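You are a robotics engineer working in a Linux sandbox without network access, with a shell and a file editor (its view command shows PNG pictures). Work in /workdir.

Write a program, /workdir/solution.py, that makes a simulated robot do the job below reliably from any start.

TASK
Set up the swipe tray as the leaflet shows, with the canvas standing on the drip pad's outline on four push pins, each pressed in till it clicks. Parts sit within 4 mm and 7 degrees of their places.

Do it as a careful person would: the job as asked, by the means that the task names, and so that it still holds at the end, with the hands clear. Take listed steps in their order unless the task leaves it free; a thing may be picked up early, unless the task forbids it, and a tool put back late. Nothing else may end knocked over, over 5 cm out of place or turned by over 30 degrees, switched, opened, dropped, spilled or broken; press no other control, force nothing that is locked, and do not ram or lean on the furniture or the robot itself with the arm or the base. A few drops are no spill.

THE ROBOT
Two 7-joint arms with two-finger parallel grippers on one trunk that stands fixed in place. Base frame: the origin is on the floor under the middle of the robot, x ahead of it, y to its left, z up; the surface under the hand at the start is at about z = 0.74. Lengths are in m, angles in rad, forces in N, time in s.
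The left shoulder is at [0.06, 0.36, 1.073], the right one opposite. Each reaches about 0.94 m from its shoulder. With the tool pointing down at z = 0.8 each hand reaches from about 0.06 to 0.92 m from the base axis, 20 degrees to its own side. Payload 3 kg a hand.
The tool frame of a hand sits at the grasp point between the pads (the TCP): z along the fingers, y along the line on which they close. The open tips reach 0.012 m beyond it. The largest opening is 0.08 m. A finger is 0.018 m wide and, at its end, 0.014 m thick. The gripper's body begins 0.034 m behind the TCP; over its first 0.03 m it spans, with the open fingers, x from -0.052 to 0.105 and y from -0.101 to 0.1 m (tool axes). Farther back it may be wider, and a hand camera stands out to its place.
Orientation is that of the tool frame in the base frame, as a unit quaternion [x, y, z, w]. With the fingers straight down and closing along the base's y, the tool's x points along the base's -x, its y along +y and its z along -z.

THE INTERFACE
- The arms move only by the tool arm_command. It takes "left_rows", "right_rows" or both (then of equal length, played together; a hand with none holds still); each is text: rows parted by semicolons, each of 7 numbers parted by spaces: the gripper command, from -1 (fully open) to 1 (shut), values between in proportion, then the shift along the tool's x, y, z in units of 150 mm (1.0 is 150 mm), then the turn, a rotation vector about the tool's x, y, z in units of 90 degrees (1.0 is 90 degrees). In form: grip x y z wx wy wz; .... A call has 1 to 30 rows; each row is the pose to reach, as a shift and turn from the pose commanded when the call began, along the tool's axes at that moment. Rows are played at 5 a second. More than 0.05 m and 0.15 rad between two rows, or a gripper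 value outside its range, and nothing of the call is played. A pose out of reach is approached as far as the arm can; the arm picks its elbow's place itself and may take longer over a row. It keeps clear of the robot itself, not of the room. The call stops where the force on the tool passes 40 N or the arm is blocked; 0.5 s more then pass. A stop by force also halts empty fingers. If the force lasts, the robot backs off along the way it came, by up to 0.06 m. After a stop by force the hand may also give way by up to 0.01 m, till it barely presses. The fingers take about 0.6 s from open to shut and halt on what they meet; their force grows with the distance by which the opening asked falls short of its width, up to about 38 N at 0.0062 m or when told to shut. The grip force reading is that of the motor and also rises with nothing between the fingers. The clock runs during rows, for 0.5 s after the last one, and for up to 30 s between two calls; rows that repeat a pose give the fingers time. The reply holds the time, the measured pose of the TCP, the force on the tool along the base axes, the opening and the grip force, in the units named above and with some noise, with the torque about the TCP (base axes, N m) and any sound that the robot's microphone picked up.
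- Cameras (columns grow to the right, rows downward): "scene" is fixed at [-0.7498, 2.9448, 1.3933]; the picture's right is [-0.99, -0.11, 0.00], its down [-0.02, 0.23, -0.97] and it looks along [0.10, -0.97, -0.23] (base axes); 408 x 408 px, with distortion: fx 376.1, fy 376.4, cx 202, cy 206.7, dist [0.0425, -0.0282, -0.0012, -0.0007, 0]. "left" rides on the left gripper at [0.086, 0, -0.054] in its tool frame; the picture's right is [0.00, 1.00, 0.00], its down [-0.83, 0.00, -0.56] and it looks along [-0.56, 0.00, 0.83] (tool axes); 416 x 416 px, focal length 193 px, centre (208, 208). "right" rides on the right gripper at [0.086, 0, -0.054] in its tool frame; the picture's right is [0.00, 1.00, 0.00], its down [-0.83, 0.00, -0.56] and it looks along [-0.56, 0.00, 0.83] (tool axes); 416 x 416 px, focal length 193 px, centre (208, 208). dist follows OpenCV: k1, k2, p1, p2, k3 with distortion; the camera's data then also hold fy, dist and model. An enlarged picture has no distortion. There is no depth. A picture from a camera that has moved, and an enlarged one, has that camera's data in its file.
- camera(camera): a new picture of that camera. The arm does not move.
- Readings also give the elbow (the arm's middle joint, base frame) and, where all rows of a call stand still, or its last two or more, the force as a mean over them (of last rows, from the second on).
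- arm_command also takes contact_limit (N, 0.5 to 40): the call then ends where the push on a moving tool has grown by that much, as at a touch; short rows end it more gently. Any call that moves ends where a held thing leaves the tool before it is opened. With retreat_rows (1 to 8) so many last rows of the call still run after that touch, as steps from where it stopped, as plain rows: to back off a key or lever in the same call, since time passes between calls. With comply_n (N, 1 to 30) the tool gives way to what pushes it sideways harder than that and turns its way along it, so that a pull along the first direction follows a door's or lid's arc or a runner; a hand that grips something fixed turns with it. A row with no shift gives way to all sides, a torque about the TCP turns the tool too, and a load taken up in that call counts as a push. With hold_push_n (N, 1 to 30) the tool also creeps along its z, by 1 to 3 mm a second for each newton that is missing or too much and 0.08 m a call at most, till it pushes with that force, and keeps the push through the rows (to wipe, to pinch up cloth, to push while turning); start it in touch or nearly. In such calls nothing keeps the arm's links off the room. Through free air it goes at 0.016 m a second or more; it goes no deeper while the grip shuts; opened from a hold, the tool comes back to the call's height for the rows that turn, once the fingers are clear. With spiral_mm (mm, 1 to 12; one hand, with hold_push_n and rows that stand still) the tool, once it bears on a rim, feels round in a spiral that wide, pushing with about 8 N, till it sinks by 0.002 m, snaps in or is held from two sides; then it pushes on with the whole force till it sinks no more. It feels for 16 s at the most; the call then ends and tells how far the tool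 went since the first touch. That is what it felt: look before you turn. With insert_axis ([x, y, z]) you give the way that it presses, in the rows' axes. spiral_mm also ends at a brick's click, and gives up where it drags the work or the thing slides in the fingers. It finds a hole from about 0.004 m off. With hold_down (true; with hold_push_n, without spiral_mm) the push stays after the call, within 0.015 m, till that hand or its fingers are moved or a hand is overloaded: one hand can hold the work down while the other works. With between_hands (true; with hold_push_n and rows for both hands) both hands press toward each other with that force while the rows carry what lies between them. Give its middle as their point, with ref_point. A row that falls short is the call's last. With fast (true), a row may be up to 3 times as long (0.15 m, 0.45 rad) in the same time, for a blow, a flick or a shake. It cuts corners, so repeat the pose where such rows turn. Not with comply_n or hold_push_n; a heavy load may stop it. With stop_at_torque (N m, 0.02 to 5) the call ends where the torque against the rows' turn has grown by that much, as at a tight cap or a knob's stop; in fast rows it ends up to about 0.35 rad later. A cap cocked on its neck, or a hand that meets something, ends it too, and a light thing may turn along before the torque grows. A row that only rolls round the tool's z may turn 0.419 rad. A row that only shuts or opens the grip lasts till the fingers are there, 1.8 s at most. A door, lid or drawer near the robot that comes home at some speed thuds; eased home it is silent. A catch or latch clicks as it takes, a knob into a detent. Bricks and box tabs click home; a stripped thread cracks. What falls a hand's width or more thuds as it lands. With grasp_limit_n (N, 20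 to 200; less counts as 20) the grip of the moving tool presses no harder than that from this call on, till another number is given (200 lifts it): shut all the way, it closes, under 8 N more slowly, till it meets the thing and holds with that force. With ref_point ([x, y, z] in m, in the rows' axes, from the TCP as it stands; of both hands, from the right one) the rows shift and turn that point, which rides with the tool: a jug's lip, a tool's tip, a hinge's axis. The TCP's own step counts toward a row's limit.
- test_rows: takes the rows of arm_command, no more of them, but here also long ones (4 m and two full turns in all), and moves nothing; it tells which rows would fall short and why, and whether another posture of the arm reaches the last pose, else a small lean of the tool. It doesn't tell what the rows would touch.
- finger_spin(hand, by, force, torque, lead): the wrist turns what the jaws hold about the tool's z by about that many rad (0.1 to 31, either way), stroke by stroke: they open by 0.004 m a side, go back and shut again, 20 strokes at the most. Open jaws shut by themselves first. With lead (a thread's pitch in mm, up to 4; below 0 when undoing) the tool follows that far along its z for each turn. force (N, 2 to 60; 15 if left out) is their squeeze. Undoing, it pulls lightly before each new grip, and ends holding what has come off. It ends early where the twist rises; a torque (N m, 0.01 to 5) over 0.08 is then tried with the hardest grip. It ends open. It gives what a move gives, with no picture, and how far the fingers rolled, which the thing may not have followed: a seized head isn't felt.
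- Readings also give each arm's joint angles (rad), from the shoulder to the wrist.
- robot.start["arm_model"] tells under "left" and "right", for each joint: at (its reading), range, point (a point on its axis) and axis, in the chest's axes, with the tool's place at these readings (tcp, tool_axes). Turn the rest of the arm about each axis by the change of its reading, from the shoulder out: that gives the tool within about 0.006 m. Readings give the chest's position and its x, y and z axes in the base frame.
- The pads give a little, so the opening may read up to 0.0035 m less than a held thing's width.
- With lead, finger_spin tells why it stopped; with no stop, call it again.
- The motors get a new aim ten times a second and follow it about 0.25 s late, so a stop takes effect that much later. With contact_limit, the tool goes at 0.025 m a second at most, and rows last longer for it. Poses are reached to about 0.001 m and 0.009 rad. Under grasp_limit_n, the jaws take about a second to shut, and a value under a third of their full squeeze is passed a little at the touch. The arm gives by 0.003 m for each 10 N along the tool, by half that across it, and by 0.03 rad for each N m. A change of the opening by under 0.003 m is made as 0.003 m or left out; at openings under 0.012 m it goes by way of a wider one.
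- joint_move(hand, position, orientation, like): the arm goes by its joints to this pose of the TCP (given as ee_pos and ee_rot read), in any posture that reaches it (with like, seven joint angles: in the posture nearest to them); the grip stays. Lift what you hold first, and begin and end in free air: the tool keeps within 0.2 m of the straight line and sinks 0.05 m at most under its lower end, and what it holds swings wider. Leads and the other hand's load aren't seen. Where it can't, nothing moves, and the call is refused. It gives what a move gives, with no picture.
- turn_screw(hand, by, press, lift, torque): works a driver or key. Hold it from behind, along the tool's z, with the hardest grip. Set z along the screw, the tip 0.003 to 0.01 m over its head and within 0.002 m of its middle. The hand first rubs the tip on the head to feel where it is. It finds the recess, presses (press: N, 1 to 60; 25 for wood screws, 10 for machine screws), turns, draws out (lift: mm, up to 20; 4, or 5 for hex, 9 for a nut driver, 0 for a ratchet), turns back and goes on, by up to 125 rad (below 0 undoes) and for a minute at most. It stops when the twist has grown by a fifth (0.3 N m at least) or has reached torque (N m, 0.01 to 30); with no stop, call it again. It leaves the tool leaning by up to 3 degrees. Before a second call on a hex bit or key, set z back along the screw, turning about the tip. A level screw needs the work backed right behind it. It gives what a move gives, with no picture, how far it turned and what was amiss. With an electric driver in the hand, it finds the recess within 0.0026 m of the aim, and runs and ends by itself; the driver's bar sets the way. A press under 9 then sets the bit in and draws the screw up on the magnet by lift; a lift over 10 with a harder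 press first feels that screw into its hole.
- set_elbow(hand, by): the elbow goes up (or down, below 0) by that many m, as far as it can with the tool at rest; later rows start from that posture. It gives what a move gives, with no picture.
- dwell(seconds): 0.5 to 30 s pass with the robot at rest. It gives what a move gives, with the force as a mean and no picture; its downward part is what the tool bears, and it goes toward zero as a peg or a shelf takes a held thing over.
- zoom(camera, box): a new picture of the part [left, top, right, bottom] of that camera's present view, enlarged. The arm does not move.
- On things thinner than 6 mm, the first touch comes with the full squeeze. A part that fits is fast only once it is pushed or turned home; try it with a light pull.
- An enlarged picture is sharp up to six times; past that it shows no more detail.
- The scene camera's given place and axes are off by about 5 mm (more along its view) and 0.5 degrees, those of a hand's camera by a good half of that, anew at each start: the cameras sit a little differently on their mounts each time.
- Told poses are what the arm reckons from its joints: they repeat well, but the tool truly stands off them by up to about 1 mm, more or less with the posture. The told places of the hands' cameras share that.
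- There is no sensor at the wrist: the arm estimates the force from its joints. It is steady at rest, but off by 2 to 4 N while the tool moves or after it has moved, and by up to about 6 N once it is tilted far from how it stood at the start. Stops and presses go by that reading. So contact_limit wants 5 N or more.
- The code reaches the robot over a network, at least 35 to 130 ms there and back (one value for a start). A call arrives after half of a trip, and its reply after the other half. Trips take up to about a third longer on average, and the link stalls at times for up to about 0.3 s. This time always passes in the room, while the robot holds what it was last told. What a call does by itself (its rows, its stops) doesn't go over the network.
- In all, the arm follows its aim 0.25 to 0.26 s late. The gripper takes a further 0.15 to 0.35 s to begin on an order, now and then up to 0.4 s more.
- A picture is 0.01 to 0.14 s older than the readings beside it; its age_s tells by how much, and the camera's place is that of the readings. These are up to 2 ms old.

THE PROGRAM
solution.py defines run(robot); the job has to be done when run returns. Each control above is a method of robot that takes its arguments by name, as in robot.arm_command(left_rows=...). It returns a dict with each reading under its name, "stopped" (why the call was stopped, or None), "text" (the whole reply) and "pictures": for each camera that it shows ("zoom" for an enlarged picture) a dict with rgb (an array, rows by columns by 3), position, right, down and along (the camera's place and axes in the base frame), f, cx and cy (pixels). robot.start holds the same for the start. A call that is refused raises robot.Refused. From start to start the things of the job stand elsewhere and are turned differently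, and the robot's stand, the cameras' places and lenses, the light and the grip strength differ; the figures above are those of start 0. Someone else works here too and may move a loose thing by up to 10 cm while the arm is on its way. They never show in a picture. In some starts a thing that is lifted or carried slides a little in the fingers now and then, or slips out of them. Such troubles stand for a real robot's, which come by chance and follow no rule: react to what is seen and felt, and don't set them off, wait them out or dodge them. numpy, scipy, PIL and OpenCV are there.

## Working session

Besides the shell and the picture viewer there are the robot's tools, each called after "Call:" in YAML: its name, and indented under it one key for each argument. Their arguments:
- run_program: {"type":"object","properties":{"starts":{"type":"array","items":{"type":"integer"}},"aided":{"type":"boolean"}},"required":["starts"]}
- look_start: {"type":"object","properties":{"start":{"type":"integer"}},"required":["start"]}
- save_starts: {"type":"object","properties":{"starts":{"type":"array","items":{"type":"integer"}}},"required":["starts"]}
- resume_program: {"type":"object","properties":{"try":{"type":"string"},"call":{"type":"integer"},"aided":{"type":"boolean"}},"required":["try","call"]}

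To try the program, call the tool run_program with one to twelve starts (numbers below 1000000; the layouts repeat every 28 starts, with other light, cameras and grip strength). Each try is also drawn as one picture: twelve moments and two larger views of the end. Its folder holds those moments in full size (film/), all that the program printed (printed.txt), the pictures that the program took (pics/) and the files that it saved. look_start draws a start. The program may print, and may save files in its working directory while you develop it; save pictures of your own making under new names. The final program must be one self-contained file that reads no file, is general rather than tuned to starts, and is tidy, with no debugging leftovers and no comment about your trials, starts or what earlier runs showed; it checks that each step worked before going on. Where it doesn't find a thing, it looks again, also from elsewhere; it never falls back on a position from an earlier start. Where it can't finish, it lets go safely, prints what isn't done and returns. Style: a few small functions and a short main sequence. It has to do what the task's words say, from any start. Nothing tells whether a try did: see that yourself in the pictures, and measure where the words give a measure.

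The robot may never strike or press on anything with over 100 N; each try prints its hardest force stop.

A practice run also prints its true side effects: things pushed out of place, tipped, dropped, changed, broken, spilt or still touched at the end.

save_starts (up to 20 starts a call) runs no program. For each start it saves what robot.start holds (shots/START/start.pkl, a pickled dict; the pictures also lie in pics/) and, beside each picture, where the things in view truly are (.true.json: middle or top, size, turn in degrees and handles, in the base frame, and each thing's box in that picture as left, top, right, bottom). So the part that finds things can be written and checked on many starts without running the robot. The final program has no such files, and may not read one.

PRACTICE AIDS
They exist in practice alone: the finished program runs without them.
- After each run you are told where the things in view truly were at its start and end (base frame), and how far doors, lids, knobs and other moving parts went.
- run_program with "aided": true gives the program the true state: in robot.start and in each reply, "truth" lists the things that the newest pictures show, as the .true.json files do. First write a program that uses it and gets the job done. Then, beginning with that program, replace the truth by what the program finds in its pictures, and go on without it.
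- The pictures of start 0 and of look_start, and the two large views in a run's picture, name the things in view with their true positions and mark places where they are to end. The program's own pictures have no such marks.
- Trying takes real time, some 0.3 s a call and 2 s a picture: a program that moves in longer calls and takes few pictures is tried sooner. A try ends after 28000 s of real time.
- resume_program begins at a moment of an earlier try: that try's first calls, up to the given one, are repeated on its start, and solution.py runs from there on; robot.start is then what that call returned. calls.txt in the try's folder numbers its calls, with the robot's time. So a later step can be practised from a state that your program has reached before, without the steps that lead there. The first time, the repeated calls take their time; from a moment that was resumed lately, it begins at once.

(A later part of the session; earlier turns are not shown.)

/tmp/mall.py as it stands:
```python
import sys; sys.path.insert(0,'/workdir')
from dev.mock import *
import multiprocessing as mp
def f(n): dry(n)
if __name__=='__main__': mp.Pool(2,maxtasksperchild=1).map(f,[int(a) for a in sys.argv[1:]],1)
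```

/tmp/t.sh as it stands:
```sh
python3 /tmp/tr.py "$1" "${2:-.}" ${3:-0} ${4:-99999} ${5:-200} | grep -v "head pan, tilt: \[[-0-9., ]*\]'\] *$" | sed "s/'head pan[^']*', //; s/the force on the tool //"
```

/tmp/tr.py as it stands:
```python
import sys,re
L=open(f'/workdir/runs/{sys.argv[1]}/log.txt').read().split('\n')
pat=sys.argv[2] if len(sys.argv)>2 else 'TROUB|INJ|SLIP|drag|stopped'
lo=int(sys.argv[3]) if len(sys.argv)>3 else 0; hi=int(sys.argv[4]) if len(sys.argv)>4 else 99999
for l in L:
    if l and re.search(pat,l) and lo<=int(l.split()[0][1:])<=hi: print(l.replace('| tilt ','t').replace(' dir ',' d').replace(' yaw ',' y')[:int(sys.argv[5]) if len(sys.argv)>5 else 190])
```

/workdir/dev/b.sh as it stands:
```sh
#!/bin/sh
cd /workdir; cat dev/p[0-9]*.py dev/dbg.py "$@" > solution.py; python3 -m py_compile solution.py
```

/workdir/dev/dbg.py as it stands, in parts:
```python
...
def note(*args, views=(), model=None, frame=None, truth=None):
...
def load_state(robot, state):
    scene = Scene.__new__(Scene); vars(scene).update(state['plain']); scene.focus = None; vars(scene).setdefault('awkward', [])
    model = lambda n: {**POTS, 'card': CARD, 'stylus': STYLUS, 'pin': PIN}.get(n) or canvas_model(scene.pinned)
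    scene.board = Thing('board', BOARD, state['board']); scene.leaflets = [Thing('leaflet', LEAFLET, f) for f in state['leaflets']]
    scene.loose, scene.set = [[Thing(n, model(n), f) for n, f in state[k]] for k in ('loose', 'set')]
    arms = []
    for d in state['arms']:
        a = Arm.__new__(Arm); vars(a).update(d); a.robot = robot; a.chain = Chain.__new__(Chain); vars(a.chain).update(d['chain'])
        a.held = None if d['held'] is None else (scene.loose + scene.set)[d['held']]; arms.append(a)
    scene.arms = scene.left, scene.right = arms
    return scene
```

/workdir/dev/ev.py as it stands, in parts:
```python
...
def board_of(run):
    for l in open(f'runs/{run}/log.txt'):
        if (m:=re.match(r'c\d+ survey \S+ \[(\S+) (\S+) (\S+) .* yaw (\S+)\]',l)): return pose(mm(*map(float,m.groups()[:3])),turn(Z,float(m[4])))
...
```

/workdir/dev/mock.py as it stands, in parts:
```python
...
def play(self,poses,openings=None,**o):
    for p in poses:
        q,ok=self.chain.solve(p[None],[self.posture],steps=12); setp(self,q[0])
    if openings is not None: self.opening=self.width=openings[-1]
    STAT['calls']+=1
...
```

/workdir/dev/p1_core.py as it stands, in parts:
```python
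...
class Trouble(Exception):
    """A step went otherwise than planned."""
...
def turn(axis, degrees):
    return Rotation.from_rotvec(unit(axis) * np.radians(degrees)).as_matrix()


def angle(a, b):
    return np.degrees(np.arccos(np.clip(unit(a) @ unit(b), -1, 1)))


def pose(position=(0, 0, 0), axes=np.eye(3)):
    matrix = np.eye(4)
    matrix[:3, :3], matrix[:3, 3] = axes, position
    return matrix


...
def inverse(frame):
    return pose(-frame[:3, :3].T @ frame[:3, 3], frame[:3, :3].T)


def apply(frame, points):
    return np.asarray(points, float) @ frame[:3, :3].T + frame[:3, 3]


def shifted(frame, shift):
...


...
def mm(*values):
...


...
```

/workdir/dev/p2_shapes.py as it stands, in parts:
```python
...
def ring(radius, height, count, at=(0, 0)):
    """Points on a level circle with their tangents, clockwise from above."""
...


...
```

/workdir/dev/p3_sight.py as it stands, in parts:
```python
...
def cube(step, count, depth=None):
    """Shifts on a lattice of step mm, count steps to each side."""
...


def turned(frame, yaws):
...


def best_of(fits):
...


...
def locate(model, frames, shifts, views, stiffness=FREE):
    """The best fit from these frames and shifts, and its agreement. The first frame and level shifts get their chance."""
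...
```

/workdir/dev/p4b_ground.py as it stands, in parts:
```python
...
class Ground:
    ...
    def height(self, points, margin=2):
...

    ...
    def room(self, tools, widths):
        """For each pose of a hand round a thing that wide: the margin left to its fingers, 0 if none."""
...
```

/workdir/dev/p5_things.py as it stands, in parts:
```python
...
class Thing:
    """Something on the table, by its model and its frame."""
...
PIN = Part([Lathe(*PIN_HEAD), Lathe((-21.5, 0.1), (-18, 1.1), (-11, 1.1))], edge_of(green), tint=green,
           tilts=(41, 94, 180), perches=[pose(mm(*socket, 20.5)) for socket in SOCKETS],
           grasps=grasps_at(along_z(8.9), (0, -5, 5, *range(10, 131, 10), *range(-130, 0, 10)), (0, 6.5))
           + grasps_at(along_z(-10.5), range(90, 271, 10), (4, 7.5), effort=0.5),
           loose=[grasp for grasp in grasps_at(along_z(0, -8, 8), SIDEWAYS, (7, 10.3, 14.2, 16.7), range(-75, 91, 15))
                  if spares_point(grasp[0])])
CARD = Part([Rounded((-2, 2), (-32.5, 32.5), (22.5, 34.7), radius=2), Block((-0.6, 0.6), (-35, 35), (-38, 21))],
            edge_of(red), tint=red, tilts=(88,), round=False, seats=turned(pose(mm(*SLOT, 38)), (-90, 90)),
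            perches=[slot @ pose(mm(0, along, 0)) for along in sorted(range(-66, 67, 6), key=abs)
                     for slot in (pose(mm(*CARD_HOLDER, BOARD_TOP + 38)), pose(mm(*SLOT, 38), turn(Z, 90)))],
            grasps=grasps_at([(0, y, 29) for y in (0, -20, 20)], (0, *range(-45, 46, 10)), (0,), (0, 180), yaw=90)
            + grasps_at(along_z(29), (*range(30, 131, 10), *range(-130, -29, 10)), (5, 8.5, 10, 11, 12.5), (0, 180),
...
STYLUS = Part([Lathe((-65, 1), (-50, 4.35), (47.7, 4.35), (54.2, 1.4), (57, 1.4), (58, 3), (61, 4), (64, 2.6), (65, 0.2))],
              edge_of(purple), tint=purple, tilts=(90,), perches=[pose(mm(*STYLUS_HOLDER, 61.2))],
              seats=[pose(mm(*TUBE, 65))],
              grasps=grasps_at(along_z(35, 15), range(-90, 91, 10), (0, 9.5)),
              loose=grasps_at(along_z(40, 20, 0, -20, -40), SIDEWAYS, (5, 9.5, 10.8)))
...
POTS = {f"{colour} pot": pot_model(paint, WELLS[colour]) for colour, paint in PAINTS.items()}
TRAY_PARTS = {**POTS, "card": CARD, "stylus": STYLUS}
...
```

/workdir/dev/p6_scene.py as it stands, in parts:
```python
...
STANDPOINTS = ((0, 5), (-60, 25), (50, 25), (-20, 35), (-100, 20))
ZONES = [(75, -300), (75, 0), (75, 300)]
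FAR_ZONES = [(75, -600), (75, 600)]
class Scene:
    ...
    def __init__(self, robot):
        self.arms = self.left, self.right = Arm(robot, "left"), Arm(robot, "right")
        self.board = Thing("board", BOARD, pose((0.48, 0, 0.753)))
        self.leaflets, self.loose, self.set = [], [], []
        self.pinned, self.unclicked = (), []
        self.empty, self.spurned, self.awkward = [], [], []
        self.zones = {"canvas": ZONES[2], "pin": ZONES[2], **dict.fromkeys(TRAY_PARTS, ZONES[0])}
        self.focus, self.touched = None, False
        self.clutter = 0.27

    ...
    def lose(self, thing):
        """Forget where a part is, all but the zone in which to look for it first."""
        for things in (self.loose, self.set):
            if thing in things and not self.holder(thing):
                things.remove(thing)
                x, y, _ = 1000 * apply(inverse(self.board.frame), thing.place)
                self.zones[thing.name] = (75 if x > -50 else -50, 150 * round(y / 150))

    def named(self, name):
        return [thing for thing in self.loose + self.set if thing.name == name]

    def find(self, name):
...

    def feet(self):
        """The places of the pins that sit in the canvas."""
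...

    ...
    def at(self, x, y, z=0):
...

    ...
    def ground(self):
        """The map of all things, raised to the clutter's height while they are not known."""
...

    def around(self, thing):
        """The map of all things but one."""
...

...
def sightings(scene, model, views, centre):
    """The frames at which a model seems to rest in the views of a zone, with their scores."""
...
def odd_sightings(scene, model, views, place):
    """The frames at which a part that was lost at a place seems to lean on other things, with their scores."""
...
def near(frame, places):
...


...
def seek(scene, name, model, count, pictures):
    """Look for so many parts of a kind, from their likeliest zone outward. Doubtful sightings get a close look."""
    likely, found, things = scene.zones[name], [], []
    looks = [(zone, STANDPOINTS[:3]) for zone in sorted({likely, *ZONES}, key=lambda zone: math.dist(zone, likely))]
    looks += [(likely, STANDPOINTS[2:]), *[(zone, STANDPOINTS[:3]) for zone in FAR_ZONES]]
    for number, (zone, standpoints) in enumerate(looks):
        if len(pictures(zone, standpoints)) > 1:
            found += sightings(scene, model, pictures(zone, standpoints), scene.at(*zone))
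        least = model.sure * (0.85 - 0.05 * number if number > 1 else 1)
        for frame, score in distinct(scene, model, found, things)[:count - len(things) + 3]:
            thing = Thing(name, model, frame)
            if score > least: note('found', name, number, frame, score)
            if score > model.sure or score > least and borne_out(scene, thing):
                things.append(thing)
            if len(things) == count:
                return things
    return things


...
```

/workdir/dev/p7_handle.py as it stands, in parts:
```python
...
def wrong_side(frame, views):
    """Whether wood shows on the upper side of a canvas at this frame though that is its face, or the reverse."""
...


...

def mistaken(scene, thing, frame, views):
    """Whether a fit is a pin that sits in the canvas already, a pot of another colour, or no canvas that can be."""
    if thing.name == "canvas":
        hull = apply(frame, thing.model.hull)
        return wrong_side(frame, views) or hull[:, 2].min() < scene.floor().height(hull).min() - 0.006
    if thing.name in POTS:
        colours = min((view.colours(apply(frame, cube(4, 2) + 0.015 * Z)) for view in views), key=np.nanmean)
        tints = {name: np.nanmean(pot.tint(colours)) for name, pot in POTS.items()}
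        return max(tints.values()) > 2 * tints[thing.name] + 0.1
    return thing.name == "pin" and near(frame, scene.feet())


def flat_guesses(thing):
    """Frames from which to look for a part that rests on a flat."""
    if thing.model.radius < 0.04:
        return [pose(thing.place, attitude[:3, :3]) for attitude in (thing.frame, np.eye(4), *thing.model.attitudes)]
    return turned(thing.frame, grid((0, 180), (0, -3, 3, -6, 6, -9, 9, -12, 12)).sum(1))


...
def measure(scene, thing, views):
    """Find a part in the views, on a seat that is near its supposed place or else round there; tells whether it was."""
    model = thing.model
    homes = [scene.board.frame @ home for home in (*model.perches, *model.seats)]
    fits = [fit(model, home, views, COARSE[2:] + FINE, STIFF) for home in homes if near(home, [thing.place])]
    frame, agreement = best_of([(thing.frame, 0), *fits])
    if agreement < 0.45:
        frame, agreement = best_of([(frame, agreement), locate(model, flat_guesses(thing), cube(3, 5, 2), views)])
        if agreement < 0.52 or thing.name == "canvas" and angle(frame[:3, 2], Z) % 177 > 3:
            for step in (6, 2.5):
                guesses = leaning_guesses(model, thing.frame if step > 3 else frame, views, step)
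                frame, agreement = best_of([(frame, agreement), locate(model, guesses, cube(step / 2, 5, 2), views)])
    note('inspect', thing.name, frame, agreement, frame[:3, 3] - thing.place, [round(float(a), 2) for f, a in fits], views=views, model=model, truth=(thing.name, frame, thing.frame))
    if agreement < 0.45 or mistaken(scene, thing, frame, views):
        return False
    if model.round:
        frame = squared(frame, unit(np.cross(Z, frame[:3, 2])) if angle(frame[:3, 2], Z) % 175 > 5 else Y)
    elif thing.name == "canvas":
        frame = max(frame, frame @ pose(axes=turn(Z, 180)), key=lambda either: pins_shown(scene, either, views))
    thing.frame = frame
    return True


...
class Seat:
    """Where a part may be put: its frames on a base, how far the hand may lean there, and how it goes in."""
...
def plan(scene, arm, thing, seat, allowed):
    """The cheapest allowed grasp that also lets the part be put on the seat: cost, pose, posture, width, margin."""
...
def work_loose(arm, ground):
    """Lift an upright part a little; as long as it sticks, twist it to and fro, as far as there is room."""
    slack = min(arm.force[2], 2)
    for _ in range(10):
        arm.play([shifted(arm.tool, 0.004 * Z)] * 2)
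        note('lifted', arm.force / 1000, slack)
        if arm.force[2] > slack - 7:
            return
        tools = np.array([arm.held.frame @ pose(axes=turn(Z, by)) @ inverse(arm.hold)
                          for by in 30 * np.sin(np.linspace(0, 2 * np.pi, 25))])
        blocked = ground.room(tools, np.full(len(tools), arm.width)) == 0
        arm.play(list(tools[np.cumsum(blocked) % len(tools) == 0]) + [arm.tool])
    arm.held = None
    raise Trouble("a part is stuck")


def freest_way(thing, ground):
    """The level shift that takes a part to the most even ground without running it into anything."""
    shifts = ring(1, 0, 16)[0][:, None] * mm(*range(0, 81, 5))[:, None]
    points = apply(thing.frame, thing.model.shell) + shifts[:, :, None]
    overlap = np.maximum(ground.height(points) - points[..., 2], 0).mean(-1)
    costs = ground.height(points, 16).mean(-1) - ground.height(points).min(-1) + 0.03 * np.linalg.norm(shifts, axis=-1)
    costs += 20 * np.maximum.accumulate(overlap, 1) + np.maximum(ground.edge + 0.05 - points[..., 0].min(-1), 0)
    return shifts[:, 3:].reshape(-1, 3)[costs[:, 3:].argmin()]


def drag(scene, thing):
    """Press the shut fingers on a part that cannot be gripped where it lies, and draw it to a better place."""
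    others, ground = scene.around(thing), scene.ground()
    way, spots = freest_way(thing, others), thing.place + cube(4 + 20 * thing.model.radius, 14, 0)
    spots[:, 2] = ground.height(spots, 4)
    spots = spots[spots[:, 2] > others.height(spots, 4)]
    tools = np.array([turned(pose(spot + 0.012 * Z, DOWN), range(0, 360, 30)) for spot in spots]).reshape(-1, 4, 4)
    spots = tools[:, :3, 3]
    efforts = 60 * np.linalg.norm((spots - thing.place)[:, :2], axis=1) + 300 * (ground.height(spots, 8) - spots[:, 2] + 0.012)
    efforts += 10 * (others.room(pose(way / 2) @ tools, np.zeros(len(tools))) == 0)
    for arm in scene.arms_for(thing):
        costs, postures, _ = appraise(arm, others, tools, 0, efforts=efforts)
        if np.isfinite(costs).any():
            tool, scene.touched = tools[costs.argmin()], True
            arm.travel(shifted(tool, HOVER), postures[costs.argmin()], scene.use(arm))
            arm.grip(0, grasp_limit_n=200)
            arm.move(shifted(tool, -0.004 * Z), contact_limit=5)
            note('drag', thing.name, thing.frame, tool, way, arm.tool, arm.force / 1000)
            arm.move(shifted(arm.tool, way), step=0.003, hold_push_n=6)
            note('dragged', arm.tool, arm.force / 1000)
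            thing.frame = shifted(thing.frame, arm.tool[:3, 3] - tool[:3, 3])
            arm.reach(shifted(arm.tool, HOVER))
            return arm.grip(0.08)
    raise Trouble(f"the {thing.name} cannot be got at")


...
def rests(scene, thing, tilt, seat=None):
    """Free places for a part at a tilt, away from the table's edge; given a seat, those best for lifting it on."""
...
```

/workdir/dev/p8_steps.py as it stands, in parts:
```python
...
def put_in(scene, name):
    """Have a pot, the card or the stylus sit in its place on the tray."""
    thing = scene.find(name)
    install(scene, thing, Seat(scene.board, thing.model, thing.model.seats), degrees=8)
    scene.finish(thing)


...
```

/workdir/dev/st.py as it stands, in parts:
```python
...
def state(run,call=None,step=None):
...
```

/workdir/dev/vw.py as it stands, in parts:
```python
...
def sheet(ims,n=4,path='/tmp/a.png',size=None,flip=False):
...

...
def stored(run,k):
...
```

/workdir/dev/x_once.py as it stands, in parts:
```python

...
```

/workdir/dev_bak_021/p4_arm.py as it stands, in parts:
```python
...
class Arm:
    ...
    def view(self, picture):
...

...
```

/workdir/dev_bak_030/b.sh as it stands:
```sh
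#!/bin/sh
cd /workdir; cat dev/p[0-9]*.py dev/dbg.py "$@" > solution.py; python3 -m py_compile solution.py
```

```bash
cd /workdir && python3 - <<'E'
from dev.ed import *
sub('p7_handle.py','''        tools = np.array([arm.held.frame @ pose(axes=turn(Z, by))''','    arm.held = None\n    raise Trouble("a part is stuck")','''        for degrees in (30, 20, 10):
            tools = np.array([arm.held.frame @ pose(axes=turn(Z, by)) @ inverse(arm.hold)
                              for by in degrees * np.sin(np.linspace(0, 2 * np.pi, 25))])
            if ground.room(tools, np.full(len(tools), arm.width)).all():
                arm.play(tools)
                break
''')
# 2
rep('p6_scene.py','''        self.zones = {"canvas": ZONES[2], "pin": ZONES[2], **dict.fromkeys(TRAY_PARTS, ZONES[0])}
''','''        self.lost_at = {}
''')
rep('p6_scene.py','''        """Forget where a part is, all but the zone in which to look for it first."""''','''        """Take a part off the map, and note where to look for it first."""''')
sub('p6_scene.py','''                x, y, _ = 1000 * apply(inverse(self.board.frame), thing.place)
''','    def named','''                self.lost_at[thing.name] = thing.place

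    def zone_for(self, name):
        """The zone of the table in which a missing part most likely is."""
        if name not in self.lost_at:
            return ZONES[0] if name in TRAY_PARTS else ZONES[2]
        x, y, _ = 1000 * apply(inverse(self.board.frame), self.lost_at[name])
        return 75 if x > -50 else -50, 150 * round(y / 150)

''')
sub('p6_scene.py','    likely, found, things = scene.zones[name]','        least = model.sure','''    likely, found, things = scene.zone_for(name), [], []
    looks = [(zone, STANDPOINTS[:3]) for zone in sorted({likely, *ZONES}, key=lambda zone: math.dist(zone, likely))]
    looks += [(likely, STANDPOINTS[2:]), *[(zone, STANDPOINTS[:3]) for zone in FAR_ZONES]]
    for number, (zone, standpoints) in enumerate(looks):
        if len(pictures(zone, standpoints)) > 1:
            found += sightings(scene, model, pictures(zone, standpoints), scene.at(*zone))
        if number == 1 and name in scene.lost_at and name != "canvas" and len(pictures(*looks[0])) > 1:
            found += odd_sightings(scene, model, pictures(*looks[0]), scene.lost_at[name])
''')
rep('dbg.py',"'zones'","'lost_at'")
rep('dbg.py',"vars(scene).setdefault('awkward', [])","vars(scene).setdefault('awkward', []); vars(scene).setdefault('lost_at', {})")
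# 3
sub('p7_handle.py','def mistaken','def flat_guesses','''def mistaken(scene, thing, frame, views):
    """Whether a fit is sunk into other things, or is a canvas's wrong side, another pot, or a pin in the canvas."""
    shell = apply(frame, thing.model.shell)
    floor = views[0].screen.height(shell)
    if thing.name == "canvas":
        return wrong_side(frame, views) or shell[:, 2].min() < floor.min() - 0.006
    if thing.name in POTS:
        colours = min((view.colours(apply(frame, cube(4, 2) + 0.015 * Z)) for view in views), key=np.nanmean)
        tints = {name: np.nanmean(pot.tint(colours)) for name, pot in POTS.items()}
        return max(tints.values()) > 2 * tints[thing.name] + 0.1 or np.mean(shell[:, 2] < floor - 0.008) > 0.2
    return thing.name == "pin" and near(frame, scene.feet())


''')
# 4
rep('p7_handle.py','''    note('inspect', thing.name''','''        if model in (CARD, STYLUS):
            rivals = [locate(model, [frame @ pose(axes=turn(X, by))], cube(3, 3), views) for by in (90, 180, 270)]
            frame, agreement = best_of([(frame, agreement), *rivals])
    note('inspect', thing.name''')
# 5
rep('p9_main.py','Seat(scene.board, thing.model, thing.model.seats), degrees=8','Seat(scene.board, thing.model, thing.model.seats, lean=95), degrees=8')
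# 6
sub('p7_handle.py','def freest_way','def drag','''def freest_way(thing, ground):
    """The level shift that takes a part to the most open ground without running it into anything."""
    shifts = ring(1, 0, 16)[0][:, None] * mm(*range(0, 81, 5))[:, None]
    points = apply(thing.frame, thing.model.shell) + shifts[:, :, None]
    disc = np.concatenate([ring(radius, 0, 24)[0] for radius in (0.02, 0.05, 0.08, 0.11)])
    heights = ground.height(thing.place + disc + shifts[:, :, None], 8)
    overlap = np.maximum(ground.height(points) - points[..., 2], 0).mean(-1)
    costs = np.minimum(heights - ground.table, 0.06).mean(-1) + ground.height(points, 16).std(-1)
    costs += 20 * np.maximum.accumulate(overlap, 1) + np.maximum(ground.edge + 0.05 - points[..., 0].min(-1), 0)
    costs += 0.02 * np.linalg.norm(shifts, axis=-1)
    return shifts[:, 3:].reshape(-1, 3)[costs[:, 3:].argmin()]


''')
E
cat > /tmp/w7.py <<'E'
from dev.st import *
import re,dev.vw as W
def st_before(run,c):
    cs=[int(l.split()[0][1:]) for l in open(f'runs/{run}/log.txt') if 'STEP' in l]; return state(run,max(x for x in cs if x<=c))
for run,ks in [('031_start24',[125,126,127]),('031_start25',[122,123,138]),('031_start23',[126]),('031_start22',[98,105,112,116,131]),('031_start26',[112,157])]:
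    for k in ks:
        l=[l for l in open(f'runs/{run}/log.txt') if l.strip().endswith('#%d'%k)][0]; c=int(l.split()[0][1:]); scene=st_before(run,c)
        d=stored(run,k); name=d['args'][1]; t=Thing(name,d['model'],d['frames'][1])
        for v in d['views']: v.screen=scene.floor([o for o in scene.set if o.name!=name])
        log=[]; W.note=lambda *a,**k: log.append(a); t0=time.time()
        ok=measure(scene,t,d['views']); tr=[x for x in d['truth'][0] if name.split()[0] in x['name'] and 'holder' not in x['name']][0]
        f=log[-1][2]; print(run,k,name,ok,round(log[-1][3],2),np.round((f[:3,3]-tr['centre'])*1000,1),round(angle(f[:3,2],Z)),tr.get('tilt'),'%.0fs'%(time.time()-t0),flush=True)
for run,c in [('031_start26',1169),('031_start26',992),('031_start25',685)]:
    scene=st_before(run,c+30); t=scene.find('card'); print(t.place,freest_way(t,scene.around(t)))
scene=st_before('031_start23',1101); t=scene.find('stylus'); t.frame=stored('031_start23',[int(l.split('#')[-1]) for l in open('runs/031_start23/log.txt') if 'inspect stylus' in l and int(l.split()[0][1:])>1080][0])['frame']
scene.spurned=[]
for yaw in range(0,360,45):
    t.frame=turned(t.frame,[45])[0]
    print(round(float(np.degrees(np.arctan2(t.frame[1,2],t.frame[0,2])))),[round(float(plan(scene,a,t,Seat(scene.board,STYLUS,STYLUS.seats,lean=95),STYLUS.firm)[0]),1) for a in scene.arms])
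E
python3 - < /tmp/w7.py
```

```text
031_start24 125 card True 0.68 [-1.7 -0.3 -0.8] 81 81 12s
031_start24 126 card True 0.74 [ 0.2  0.1 -0.3] 85 87 4s
031_start24 127 card True 0.67 [-1.6 -0.2 -0.6] 88 87 12s
031_start25 122 card True 0.69 [ 0.6 -0.1 -0. ] 75 75 12s
031_start25 123 card True 0.66 [ 0.4 -0.1 -0.2] 76 76 3s
031_start25 138 card True 0.67 [-0.6 -0.5 -0.5] 85 87 3s
031_start23 126 card True 0.69 [0.3 0.2 0.5] 107 110 11s
031_start22 98 white pot False 0.48 [-210.8 -111.6    1.9] 77 53 16s
031_start22 105 white pot True 0.54 [-189.1   57.6   32.3] 88 53 2s
031_start22 112 white pot True 0.48 [-162.1  106.1   -3.6] 85 53 16s
031_start22 116 white pot True 0.48 [-154.6  108.8    3.2] 83 53 15s
031_start22 131 white pot True 0.49 [-189.1  110.    24.8] 61 53 15s
031_start26 112 white pot True 0.59 [ 0.3 -0.4  0.8] 0 0 2s
031_start26 157 navy pot True 0.47 [ 1.8 -0.6 -1.4] 1 0 0s
[ 0.5866 -0.2862  0.7505] [-0.015  0.     0.   ]
[ 0.6441 -0.2685  0.7503] [-0.0462 -0.0191  0.    ]
[ 0.6313 -0.2734  0.7497] [-0.0323 -0.0134  0.    ]
-165 [9.3, 9.1]
-120 [10.0, 9.1]
-75 [8.9, 8.6]
-30 [9.2, 9.0]
15 [8.5, 8.4]
60 [8.5, 9.1]
105 [9.3, 9.0]
150 [9.3, 9.0]Traceback (most recent call last):
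  File "<stdin>", line 57, in <module>
  File "/workdir/dev/ed.py", line 4, in rep
    path='/workdir/dev/'+path; s=open(path).read(); assert a in s, a; open(path,'w').write(s.replace(a,new))
                                                           ^^^^^^
AssertionError: Seat(scene.board, thing.model, thing.model.seats), degrees=8
```

```bash
cd /workdir && grep -n "degrees=8)" dev/p*.py | cut -c1-140; python3 - <<'E'
from dev.ed import *
rep('p8_steps.py','Seat(scene.board, thing.model, thing.model.seats), degrees=8','Seat(scene.board, thing.model, thing.model.seats, lean=95), degrees=8')
sub('p7_handle.py','def freest_way','def drag','''def freest_way(thing, ground):
    """The level shift that takes a part to the most open ground without running it into anything."""
    shifts = ring(1, 0, 16)[0][:, None] * mm(*range(0, 81, 5))[:, None]
    points = apply(thing.frame, thing.model.shell) + shifts[:, :, None]
    disc = np.concatenate([ring(radius, 0, 24)[0] for radius in (0.02, 0.05, 0.08, 0.11)])
    heights = ground.height(thing.place + disc + shifts[:, :, None], 8)
    overlap = np.maximum(ground.height(points) - points[..., 2], 0).mean(-1)
    costs = np.minimum(heights - ground.table, 0.06).mean(-1) + ground.height(points, 16).std(-1)
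    costs += 20 * np.maximum.accumulate(overlap, 1) + np.maximum(ground.edge + 0.05 - points[..., 0].min(-1), 0)
    costs += 0.02 * np.linalg.norm(shifts, axis=-1)
    return shifts[:, 3:].reshape(-1, 3)[costs[:, 3:].argmin()]


''')
E
cat > /tmp/w7.py <<'E'
from dev.st import *
def st_before(run,c):
    cs=[int(l.split()[0][1:]) for l in open(f'runs/{run}/log.txt') if 'STEP' in l]; return state(run,max(x for x in cs if x<=c))
for run,c in [('031_start26',1169),('031_start26',992),('031_start25',685)]:
    scene=st_before(run,c+30); t=scene.find('card')
    for i in range(3):
        w=freest_way(t,scene.around(t)); print(np.round(t.place*1000),np.round(w*1000),round(float(plan(scene,scene.right,t,rests(scene,t,88),np.full(len(CARD.firm),True))[0]),1)); t.frame=shifted(t.frame,w)
E
python3 - < /tmp/w7.py
```

```text
dev/p8_steps.py:9:    install(scene, canvas, seat, metres=0.012, degrees=8)
dev/p8_steps.py:210:    install(scene, thing, Seat(scene.board, thing.model, thing.model.seats), degrees=8)
[ 587. -286.  751.] [-28. -28.   0.] inf
[ 558. -314.  751.] [-29. -69.   0.] 7.7
[ 530. -384.  751.] [ -0. -30.   0.] 7.7
[ 644. -268.  750.] [-60. -25.   0.] inf
[ 584. -293.  750.] [-57. -57.   0.] 9.4
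[ 527. -350.  750.] [ -0. -65.   0.] 8.5
[ 631. -273.  750.] [-42. -42.   0.] inf
[ 589. -316.  750.] [-46. -46.   0.] inf
[ 543. -362.  750.] [ -0. -50.   0.] 8.5
```

```bash
cd /workdir && /tmp/t.sh 031_start23 . 555 566 220 | cut -c1-220; /tmp/t.sh 031_start24 'inspect|confirm|gripped|TROUB' 255 312 200;  /tmp/t.sh 031_start27 'inspect|confirm|gripped|TROUB' 605 615 200
```

```text
c556 inspect umber pot [521.5 -25.6 775.9 t0.4 d-68.9 y-69.3] 0.7198 [0.6, -1.5, 2.5] [0.36] ERR [0.5, -0.6, 0.9] [-0.1, 0.9, -1.6] tilt 0/0.4/0.4 #106
c556 STEP put_in yellow pot 0 218.7 
c561 inspect yellow pot [284.3 -297.1 770.7 t0.6 d15.7 y20.1] 0.6227 [-2.7, -1.8, -0.1] [] ERR [0.3, -0.1, -0.3] [2.9, 1.8, -0.2] tilt 0/0.6/0.0 #107
c561 plan yellow pot 0 right 3.371 
c565 TROUBLE the right hand was held up reach:772 < travel:720 < pick:1548 < advance:1702 < install:1713 < put_in:1926 < persist:2083 
c260 inspect canvas [524.9 -84.5 761.3 t0.2 d-57.0 y-89.8] 0.6731 [0.2, 0.4, -0.2] [] ERR [-0.1, -0.5, 0.3] [-0.3, -0.9, 0.6] tilt 0/0.2/0.5 #50
c264 inspect pin [689.7 174.1 761.0 t94.0 d-2.2 y-130.1] 0.6443 [-1.6, -1.5, -0.1] [] ERR [-0.3, 0.3, 0.4] [1.3, 1.5, 0.5] tilt 94/94.0/94.0 #51
c268 confirm [689.7 174.1 761.0 t94.0 d-2.2 y177.8] 0.7609 [-0.1, 0.1, -0.0] #52
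c270 gripped left pin [684.9 174.4 785.4 t176.1 d177.3 y177.9] [-6.5 -0.2 24.0 t89.9 d-179.9 y-32.3] 0.02382 0 4 
c270 TROUBLE the fingers missed the pin pick:1555 < advance:1702 < install:1713 < pin_canvas:1789 < persist:2083 
c293 inspect canvas [524.9 -84.2 761.5 t0.2 d-81.8 y-89.9] 0.6746 [-0.6, 0.6, 1.8] [] ERR [-0.1, -0.2, 0.5] [0.5, -0.9, -1.4] tilt 0/0.2/0.2 #56
c297 inspect pin [690.1 173.7 760.8 t94.2 d-1.2 y-130.0] 0.6437 [-1.9, -1.4, 1.4] [] ERR [0.1, -0.2, 0.2] [1.9, 1.1, -1.2] tilt 94/94.2/94.0 #57
c301 confirm [690.3 174.1 760.8 t94.2 d-1.1 y178.9] 0.6229 [0.2, 0.4, -0.0] #58
c303 gripped left pin [692.3 167.4 770.3 t164.6 d104.2 y118.8] [3.9 0.4 10.9 t90.0 d120.1 y-150.0] 0.03061 0.029 2 
c609 inspect umber pot [504.3 -436.3 771.2 t0.3 d1.0 y-80.6] 0.7395 [-1.3, 6.9, 1.1] [] ERR [-0.7, 0.7, 0.2] [0.6, -6.2, -0.9] tilt 0/0.3/0.0 #118
c613 confirm [504.8 -436.6 771.2 t0.3 d1.0 y-0.0] 0.08107 [0.4, -0.2, -0.0] #119
c613 TROUBLE something has been moved confirm:1427 < pick:1550 < advance:1702 < install:1713 < put_in:1926 < persist:2083 
```

```bash
cd /workdir && /tmp/t.sh 031_start24 . 264 271 250; sed -n '268,271p' runs/031_start24/calls.txt; python3 - <<'E'
from dev.st import *
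d=stored('031_start24',51); e=stored('031_start27',119); f=stored('031_start27',118)
sheet([big(v,PIN,d['frame'],1)[::-1,::-1] for v in d['views']]+[big(v,e['model'],e['frame'],1)[::-1,::-1] for v in e['views']],3)
E
```

```text
c264 inspect pin [689.7 174.1 761.0 t94.0 d-2.2 y-130.1] 0.6443 [-1.6, -1.5, -0.1] [] ERR [-0.3, 0.3, 0.4] [1.3, 1.5, 0.5] tilt 94/94.0/94.0 #51
c264 plan pin 0 left inf 
c264 plan pin 0 right inf 
c264 plan pin 1 left inf 
c264 plan pin 1 right inf 
c264 plan pin 3 left 7.335 
c264 plan pin 3 right 8.217 
c264 plan pin 4 left 7.474 
c268 confirm [689.7 174.1 761.0 t94.0 d-2.2 y177.8] 0.7609 [-0.1, 0.1, -0.0] #52
c270 gripped left pin [684.9 174.4 785.4 t176.1 d177.3 y177.9] [-6.5 -0.2 24.0 t89.9 d-179.9 y-32.3] 0.02382 0 4 
c270 TROUBLE the fingers missed the pin pick:1555 < advance:1702 < install:1713 < pin_canvas:1789 < persist:2083 
268 505.6 s zoom
269 508.5 s arm_command
270 509.9 s arm_command
271 511.1 s dwell
```

```bash
cd /workdir && python3 - <<'E'
from dev.st import *
H=np.array([inverse(g) for g in PIN.grasps]); t=np.degrees(np.arccos(H[:,2,2]))
k=np.flatnonzero((abs(PIN.widths-0.02382)<2e-5))
for i in k[:12]: print(i,np.round(H[i,:3,3]*1000,1),round(t[i],1),PIN.efforts[i].round(2),PIN.firm[i])
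E
grep -n "" runs/031_start24/printed.txt | head; ls runs/031_start24 | head -8; ls runs/031_start24/pics | sed -n '1,3p'
```

```text
488 [-6.9  0.  18.2] 60.0 6.03 False
519 [-7.7  0.  16.3] 75.0 6.03 False
549 [-8.   0.  14.2] 90.0 6.03 False
1:Not done: setting the card, setting the stylus.
calls.txt
film
film.png
log.txt
pics
printed.txt
s0000.pkl
s0057.pkl
000_left.json
000_left.png
000_right.json
```

View /tmp/a.png

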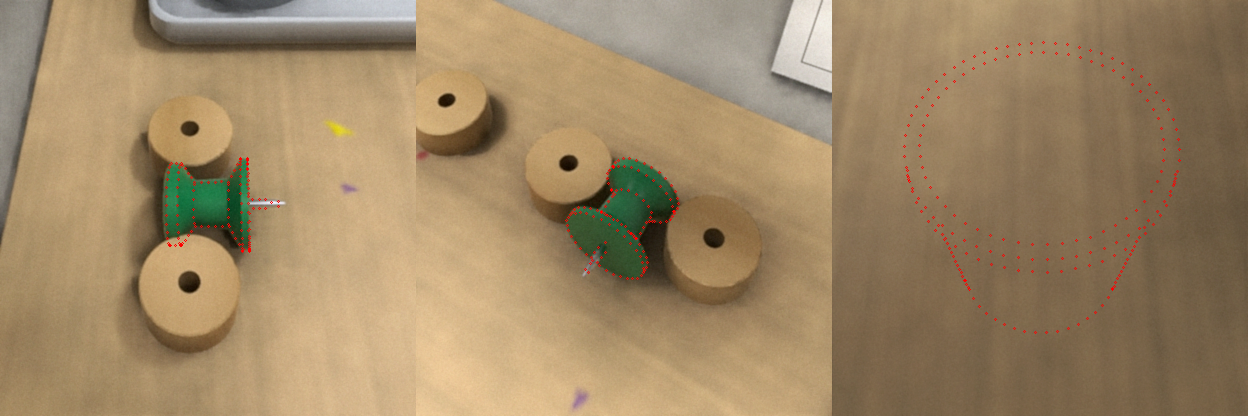

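```bash
cd /workdir && sed -i 's/^DECAY = .*/DECAY = 0.25/; s/^DROP_RATE = .*/DROP_RATE = dict(pin=0, pot=0.6, card=1, stylus=1, canvas=0, left=0, right=0)/' dev/x_drop.py && dev/b.sh dev/x_once.py dev/x_drop.py && timeout 500 python3 /tmp/mall.py 13 10 2>&1 | grep -v '^\[' | tail -4
```

```text
13 ok 265 103s canl8 pinl4 pinl4 pinl4 pinl4 pinl4 pinl4 pinl4 canl8 whir4 copr4 tear2 umbr4 carr4 styr2
10 ok 305 119s canl8 pinl4 pinl4 pinl2 pinl2 pinl4 pinl2 pinl4 pinl2 canl8 whir4 copr4 tear4 navr4 umbr4 yelr4 carr4 styr2
```

Call:
run_program:
  starts: [13,38,78,79,80,82]
  aided: true

```text
start 13: the program ran to its end; ended at 2502 s after 1149 calls; force stops 1, the hardest at 40 N; side effects: none; picture: runs/032_start13/film.png
truly, at the start (base frame, m): small blank canvas middle [0.44, 0.27, 0.757], turned 0.0 degrees; white paint pot middle [0.54, -0.295, 0.771], turned -90.0 degrees; copper paint pot middle [0.457, -0.313, 0.771], turned 164.0 degrees; teal paint pot middle [0.6, -0.493, 0.762], turned 171.0 degrees; umber paint pot middle [0.455, -0.39, 0.771], turned -90.0 degrees; swipe card middle [0.617, -0.3, 0.787], turned 0.0 degrees; dotting stylus middle [0.615, -0.396, 0.814], turned -90.0 degrees; giant push pin middle [0.627, 0.363, 0.761], turned 52.0 degrees; giant push pin middle [0.595, 0.293, 0.768], turned -90.0 degrees; giant push pin middle [0.595, 0.246, 0.768], turned -90.0 degrees; giant push pin middle [0.613, 0.194, 0.767], turned 43.0 degrees; swipe tray leaflet middle [0.788, -0.085, 0.873], turned -94.0 degrees; swipe tray middle [0.47, -0.035, 0.773], turned -90.0 degrees; swipe board middle [0.485, -0.035, 0.767], turned -90.0 degrees
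truly, at the end (base frame, m): small blank canvas middle [0.424, -0.277, 0.785], turned 81.0 degrees; white paint pot middle [0.563, -0.12, 0.775], turned -114.0 degrees; copper paint pot middle [0.561, -0.18, 0.775], turned -138.0 degrees; teal paint pot middle [0.559, -0.24, 0.775], turned 18.0 degrees; navy paint pot middle [0.555, -0.3, 0.775], turned -167.0 degrees; umber paint pot middle [0.553, -0.361, 0.775], turned -107.0 degrees; yellow paint pot middle [0.55, -0.421, 0.775], turned 31.0 degrees; swipe card middle [0.464, -0.419, 0.756], turned -2.0 degrees; dotting stylus middle [0.615, -0.42, 0.814], turned -90.0 degrees; giant push pin middle [0.497, -0.2, 0.769], turned 141.0 degrees; giant push pin middle [0.351, -0.353, 0.769], turned -84.0 degrees; giant push pin middle [0.377, -0.182, 0.769], turned -98.0 degrees; giant push pin middle [0.471, -0.371, 0.769], turned -97.0 degrees
Not done: setting the card, setting the stylus.

start 38: the program ran to its end; ended at 2317 s after 1245 calls; force stops 0; side effects: sw stylus on the floor; picture: runs/032_start38/film.png
truly, at the start (base frame, m): small blank canvas middle [0.54, 0.32, 0.757], turned 0.0 degrees; white paint pot middle [0.64, -0.245, 0.771], turned -90.0 degrees; copper paint pot middle [0.555, -0.245, 0.771], turned -90.0 degrees; teal paint pot middle [0.64, -0.34, 0.771], turned -90.0 degrees; navy paint pot middle [0.446, -0.26, 0.771], turned -64.0 degrees; umber paint pot middle [0.57, -0.337, 0.771], turned 83.0 degrees; yellow paint pot middle [0.426, -0.376, 0.771], turned -123.0 degrees; swipe card middle [0.717, -0.25, 0.787], turned 0.0 degrees; dotting stylus middle [0.716, -0.346, 0.814], turned -90.0 degrees; giant push pin middle [0.736, 0.248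, 0.761], turned -111.0 degrees; giant push pin middle [0.573, 0.489, 0.752], turned -129.0 degrees; giant push pin middle [0.687, 0.386, 0.768], turned -123.0 degrees; giant push pin middle [0.764, 0.14, 0.752], turned -19.0 degrees; swipe tray middle [0.57, 0.015, 0.773], turned -90.0 degrees; swipe board middle [0.585, 0.015, 0.767], turned -90.0 degrees; swipe tray leaflet middle [0.902, -0.03, 0.873], turned -85.0 degrees
truly, at the end (base frame, m): small blank canvas middle [0.527, 0.015, 0.785], turned -89.0 degrees; white paint pot middle [0.672, 0.167, 0.775], turned 111.0 degrees; copper paint pot middle [0.672, 0.107, 0.775], turned -149.0 degrees; teal paint pot middle [0.673, 0.048, 0.775], turned -44.0 degrees; navy paint pot middle [0.674, -0.013, 0.775], turned -103.0 degrees; umber paint pot middle [0.674, -0.073, 0.775], turned 70.0 degrees; yellow paint pot middle [0.673, -0.134, 0.775], turned -168.0 degrees; swipe card middle [0.527, 0.172, 0.791], turned 90.0 degrees; giant push pin middle [0.465, 0.101, 0.77], turned -129.0 degrees; giant push pin middle [0.468, -0.072, 0.769], turned 14.0 degrees; giant push pin middle [0.59, -0.07, 0.77], turned -45.0 degrees; giant push pin middle [0.587, 0.103, 0.769], turned -16.0 degrees
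Not done: setting the stylus.

start 78: the program ran to its end; ended at 1892 s after 1017 calls; force stops 1, the hardest at 40 N; side effects: none; picture: runs/032_start78/film.png
truly, at the start (base frame, m): small blank canvas middle [0.546, 0.367, 0.757], turned 12.0 degrees; white paint pot middle [0.71, -0.184, 0.771], turned 144.0 degrees; copper paint pot middle [0.589, -0.186, 0.771], turned 0.0 degrees; teal paint pot middle [0.795, -0.392, 0.761], turned 178.0 degrees; navy paint pot middle [0.708, -0.319, 0.771], turned 64.0 degrees; umber paint pot middle [0.622, -0.274, 0.771], turned 12.0 degrees; yellow paint pot middle [0.482, -0.311, 0.771], turned 136.0 degrees; swipe card middle [0.767, -0.2, 0.787], turned 0.0 degrees; dotting stylus middle [0.764, -0.296, 0.814], turned -90.0 degrees; giant push pin middle [0.723, 0.336, 0.761], turned 73.0 degrees; giant push pin middle [0.723, 0.404, 0.761], turned -19.0 degrees; giant push pin middle [0.863, 0.272, 0.752], turned -164.0 degrees; giant push pin middle [0.815, 0.324, 0.756], turned -162.0 degrees; swipe tray middle [0.62, 0.065, 0.773], turned -90.0 degrees; swipe board middle [0.635, 0.065, 0.767], turned -90.0 degrees; swipe tray leaflet middle [0.94, -0.004, 0.873], turned -91.0 degrees
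truly, at the end (base frame, m): small blank canvas middle [0.578, 0.066, 0.786], turned -90.0 degrees; white paint pot middle [0.722, 0.217, 0.775], turned 166.0 degrees; copper paint pot middle [0.722, 0.156, 0.775], turned -91.0 degrees; teal paint pot middle [0.722, 0.095, 0.775], turned -4.0 degrees; navy paint pot middle [0.723, 0.036, 0.775], turned 64.0 degrees; umber paint pot middle [0.723, -0.025, 0.775], turned -32.0 degrees; yellow paint pot middle [0.722, -0.084, 0.775], turned 125.0 degrees; swipe card middle [0.484, 0.441, 0.752], turned -81.0 degrees; dotting stylus middle [0.764, -0.296, 0.814], turned -90.0 degrees; giant push pin middle [0.639, 0.153, 0.769], turned 150.0 degrees; giant push pin middle [0.639, -0.02, 0.769], turned 59.0 degrees; giant push pin middle [0.517, 0.153, 0.769], turned -15.0 degrees; giant push pin middle [0.517, -0.02, 0.77], turned 48.0 degrees
Not done: setting the card, setting the stylus.

start 79: the program ran to its end; ended at 1503 s after 813 calls; force stops 0; side effects: none; picture: runs/032_start79/film.png
truly, at the start (base frame, m): small blank canvas middle [0.39, 0.37, 0.757], turned 0.0 degrees; white paint pot middle [0.49, -0.195, 0.771], turned -90.0 degrees; copper paint pot middle [0.376, -0.206, 0.771], turned 160.0 degrees; teal paint pot middle [0.49, -0.29, 0.771], turned -90.0 degrees; navy paint pot middle [0.279, -0.193, 0.771], turned 54.0 degrees; umber paint pot middle [0.572, -0.393, 0.761], turned 166.0 degrees; swipe card middle [0.567, -0.2, 0.787], turned 0.0 degrees; dotting stylus middle [0.564, -0.296, 0.814], turned -90.0 degrees; giant push pin middle [0.632, 0.244, 0.753], turned 78.0 degrees; giant push pin middle [0.422, 0.49, 0.754], turned 123.0 degrees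; giant push pin middle [0.516, 0.424, 0.761], turned 180.0 degrees; giant push pin middle [0.576, 0.333, 0.761], turned -58.0 degrees; swipe tray middle [0.42, 0.065, 0.773], turned -90.0 degrees; swipe board middle [0.435, 0.065, 0.767], turned -90.0 degrees; swipe tray leaflet middle [0.766, 0.065, 0.873], turned -99.0 degrees; mailer leaflet middle [0.923, 0.585, 0.873], turned -90.0 degrees
truly, at the end (base frame, m): small blank canvas middle [0.377, 0.065, 0.785], turned -90.0 degrees; white paint pot middle [0.52, 0.217, 0.775], turned -75.0 degrees; copper paint pot middle [0.52, 0.155, 0.775], turned 115.0 degrees; teal paint pot middle [0.52, 0.096, 0.775], turned -56.0 degrees; navy paint pot middle [0.521, 0.035, 0.775], turned -6.0 degrees; umber paint pot middle [0.52, -0.025, 0.775], turned -13.0 degrees; yellow paint pot middle [0.521, -0.084, 0.775], turned -60.0 degrees; swipe card middle [0.377, 0.221, 0.791], turned -90.0 degrees; dotting stylus middle [0.379, -0.093, 0.818], turned -177.0 degrees; giant push pin middle [0.317, -0.022, 0.769], turned 161.0 degrees; giant push pin middle [0.438, -0.021, 0.77], turned 60.0 degrees; giant push pin middle [0.315, 0.151, 0.77], turned 76.0 degrees; giant push pin middle [0.437, 0.152, 0.769], turned -106.0 degrees
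The swipe tray is set up.

start 80: the program ran to its end; ended at 2452 s after 1523 calls; force stops 0; side effects: none; picture: runs/032_start80/film.png
truly, at the start (base frame, m): small blank canvas middle [0.482, 0.235, 0.757], turned 75.0 degrees; white paint pot middle [0.64, -0.345, 0.771], turned -90.0 degrees; copper paint pot middle [0.534, -0.404, 0.771], turned 75.0 degrees; teal paint pot middle [0.628, -0.467, 0.771], turned -121.0 degrees; navy paint pot middle [0.458, -0.322, 0.771], turned 21.0 degrees; umber paint pot middle [0.527, -0.544, 0.761], turned -172.0 degrees; yellow paint pot middle [0.433, -0.441, 0.771], turned -163.0 degrees; swipe card middle [0.717, -0.35, 0.787], turned 0.0 degrees; dotting stylus middle [0.714, -0.446, 0.814], turned -90.0 degrees; giant push pin middle [0.78, 0.255, 0.756], turned 8.0 degrees; giant push pin middle [0.685, 0.174, 0.761], turned 74.0 degrees; giant push pin middle [0.626, 0.241, 0.761], turned -136.0 degrees; giant push pin middle [0.73, 0.341, 0.752], turned 105.0 degrees; swipe tray middle [0.57, -0.085, 0.773], turned -90.0 degrees; swipe board middle [0.585, -0.085, 0.767], turned -90.0 degrees; swipe tray leaflet middle [0.88, -0.046, 0.873], turned -87.0 degrees
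truly, at the end (base frame, m): small blank canvas middle [0.529, -0.087, 0.786], turned 90.0 degrees; white paint pot middle [0.672, 0.065, 0.775], turned -112.0 degrees; copper paint pot middle [0.672, 0.004, 0.775], turned 61.0 degrees; teal paint pot middle [0.673, -0.056, 0.775], turned -150.0 degrees; navy paint pot middle [0.673, -0.116, 0.775], turned -7.0 degrees; umber paint pot middle [0.674, -0.176, 0.775], turned 79.0 degrees; yellow paint pot middle [0.674, -0.236, 0.775], turned -151.0 degrees; swipe card middle [0.528, 0.069, 0.791], turned -89.0 degrees; dotting stylus middle [0.529, -0.245, 0.818], turned -141.0 degrees; giant push pin middle [0.59, -0.173, 0.769], turned -105.0 degrees; giant push pin middle [0.468, -0.174, 0.77], turned 63.0 degrees; giant push pin middle [0.59, 0.0, 0.77], turned -150.0 degrees; giant push pin middle [0.468, -0.001, 0.769], turned 179.0 degrees
The swipe tray is set up.

start 82: the program ran to its end; ended at 4323 s after 2171 calls; force stops 1, the hardest at 40 N; side effects: none; picture: runs/032_start82/film.png
truly, at the start (base frame, m): small blank canvas middle [0.49, 0.27, 0.757], turned 0.0 degrees; white paint pot middle [0.59, -0.295, 0.771], turned -90.0 degrees; copper paint pot middle [0.51, -0.375, 0.771], turned 68.0 degrees; teal paint pot middle [0.64, -0.494, 0.761], turned 174.0 degrees; navy paint pot middle [0.427, -0.28, 0.771], turned 95.0 degrees; umber paint pot middle [0.507, -0.495, 0.762], turned 160.0 degrees; yellow paint pot middle [0.426, -0.44, 0.771], turned 132.0 degrees; swipe card middle [0.667, -0.3, 0.787], turned 0.0 degrees; dotting stylus middle [0.664, -0.396, 0.814], turned -90.0 degrees; giant push pin middle [0.734, 0.345, 0.752], turned -30.0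 degrees; giant push pin middle [0.683, 0.196, 0.761], turned 180.0 degrees; giant push pin middle [0.716, 0.302, 0.756], turned 48.0 degrees; giant push pin middle [0.505, 0.444, 0.752], turned -19.0 degrees; swipe tray middle [0.52, -0.035, 0.773], turned -90.0 degrees; swipe board middle [0.535, -0.035, 0.767], turned -90.0 degrees; swipe tray leaflet middle [0.847, -0.012, 0.873], turned -88.0 degrees
truly, at the end (base frame, m): small blank canvas middle [0.479, -0.037, 0.785], turned 90.0 degrees; white paint pot middle [0.62, 0.114, 0.775], turned -139.0 degrees; copper paint pot middle [0.621, 0.055, 0.775], turned 53.0 degrees; teal paint pot middle [0.621, -0.006, 0.775], turned -176.0 degrees; navy paint pot middle [0.622, -0.065, 0.775], turned 65.0 degrees; umber paint pot middle [0.621, -0.126, 0.775], turned -6.0 degrees; yellow paint pot middle [0.621, -0.185, 0.775], turned 147.0 degrees; swipe card middle [0.359, 0.353, 0.775], turned -167.0 degrees; dotting stylus middle [0.478, -0.196, 0.818], turned -164.0 degrees; giant push pin middle [0.54, -0.124, 0.77], turned 60.0 degrees; giant push pin middle [0.418, -0.124, 0.769], turned 75.0 degrees; giant push pin middle [0.54, 0.049, 0.769], turned 15.0 degrees; giant push pin middle [0.418, 0.049, 0.77], turned 104.0 degrees
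Not done: setting the card, setting the stylus.
```

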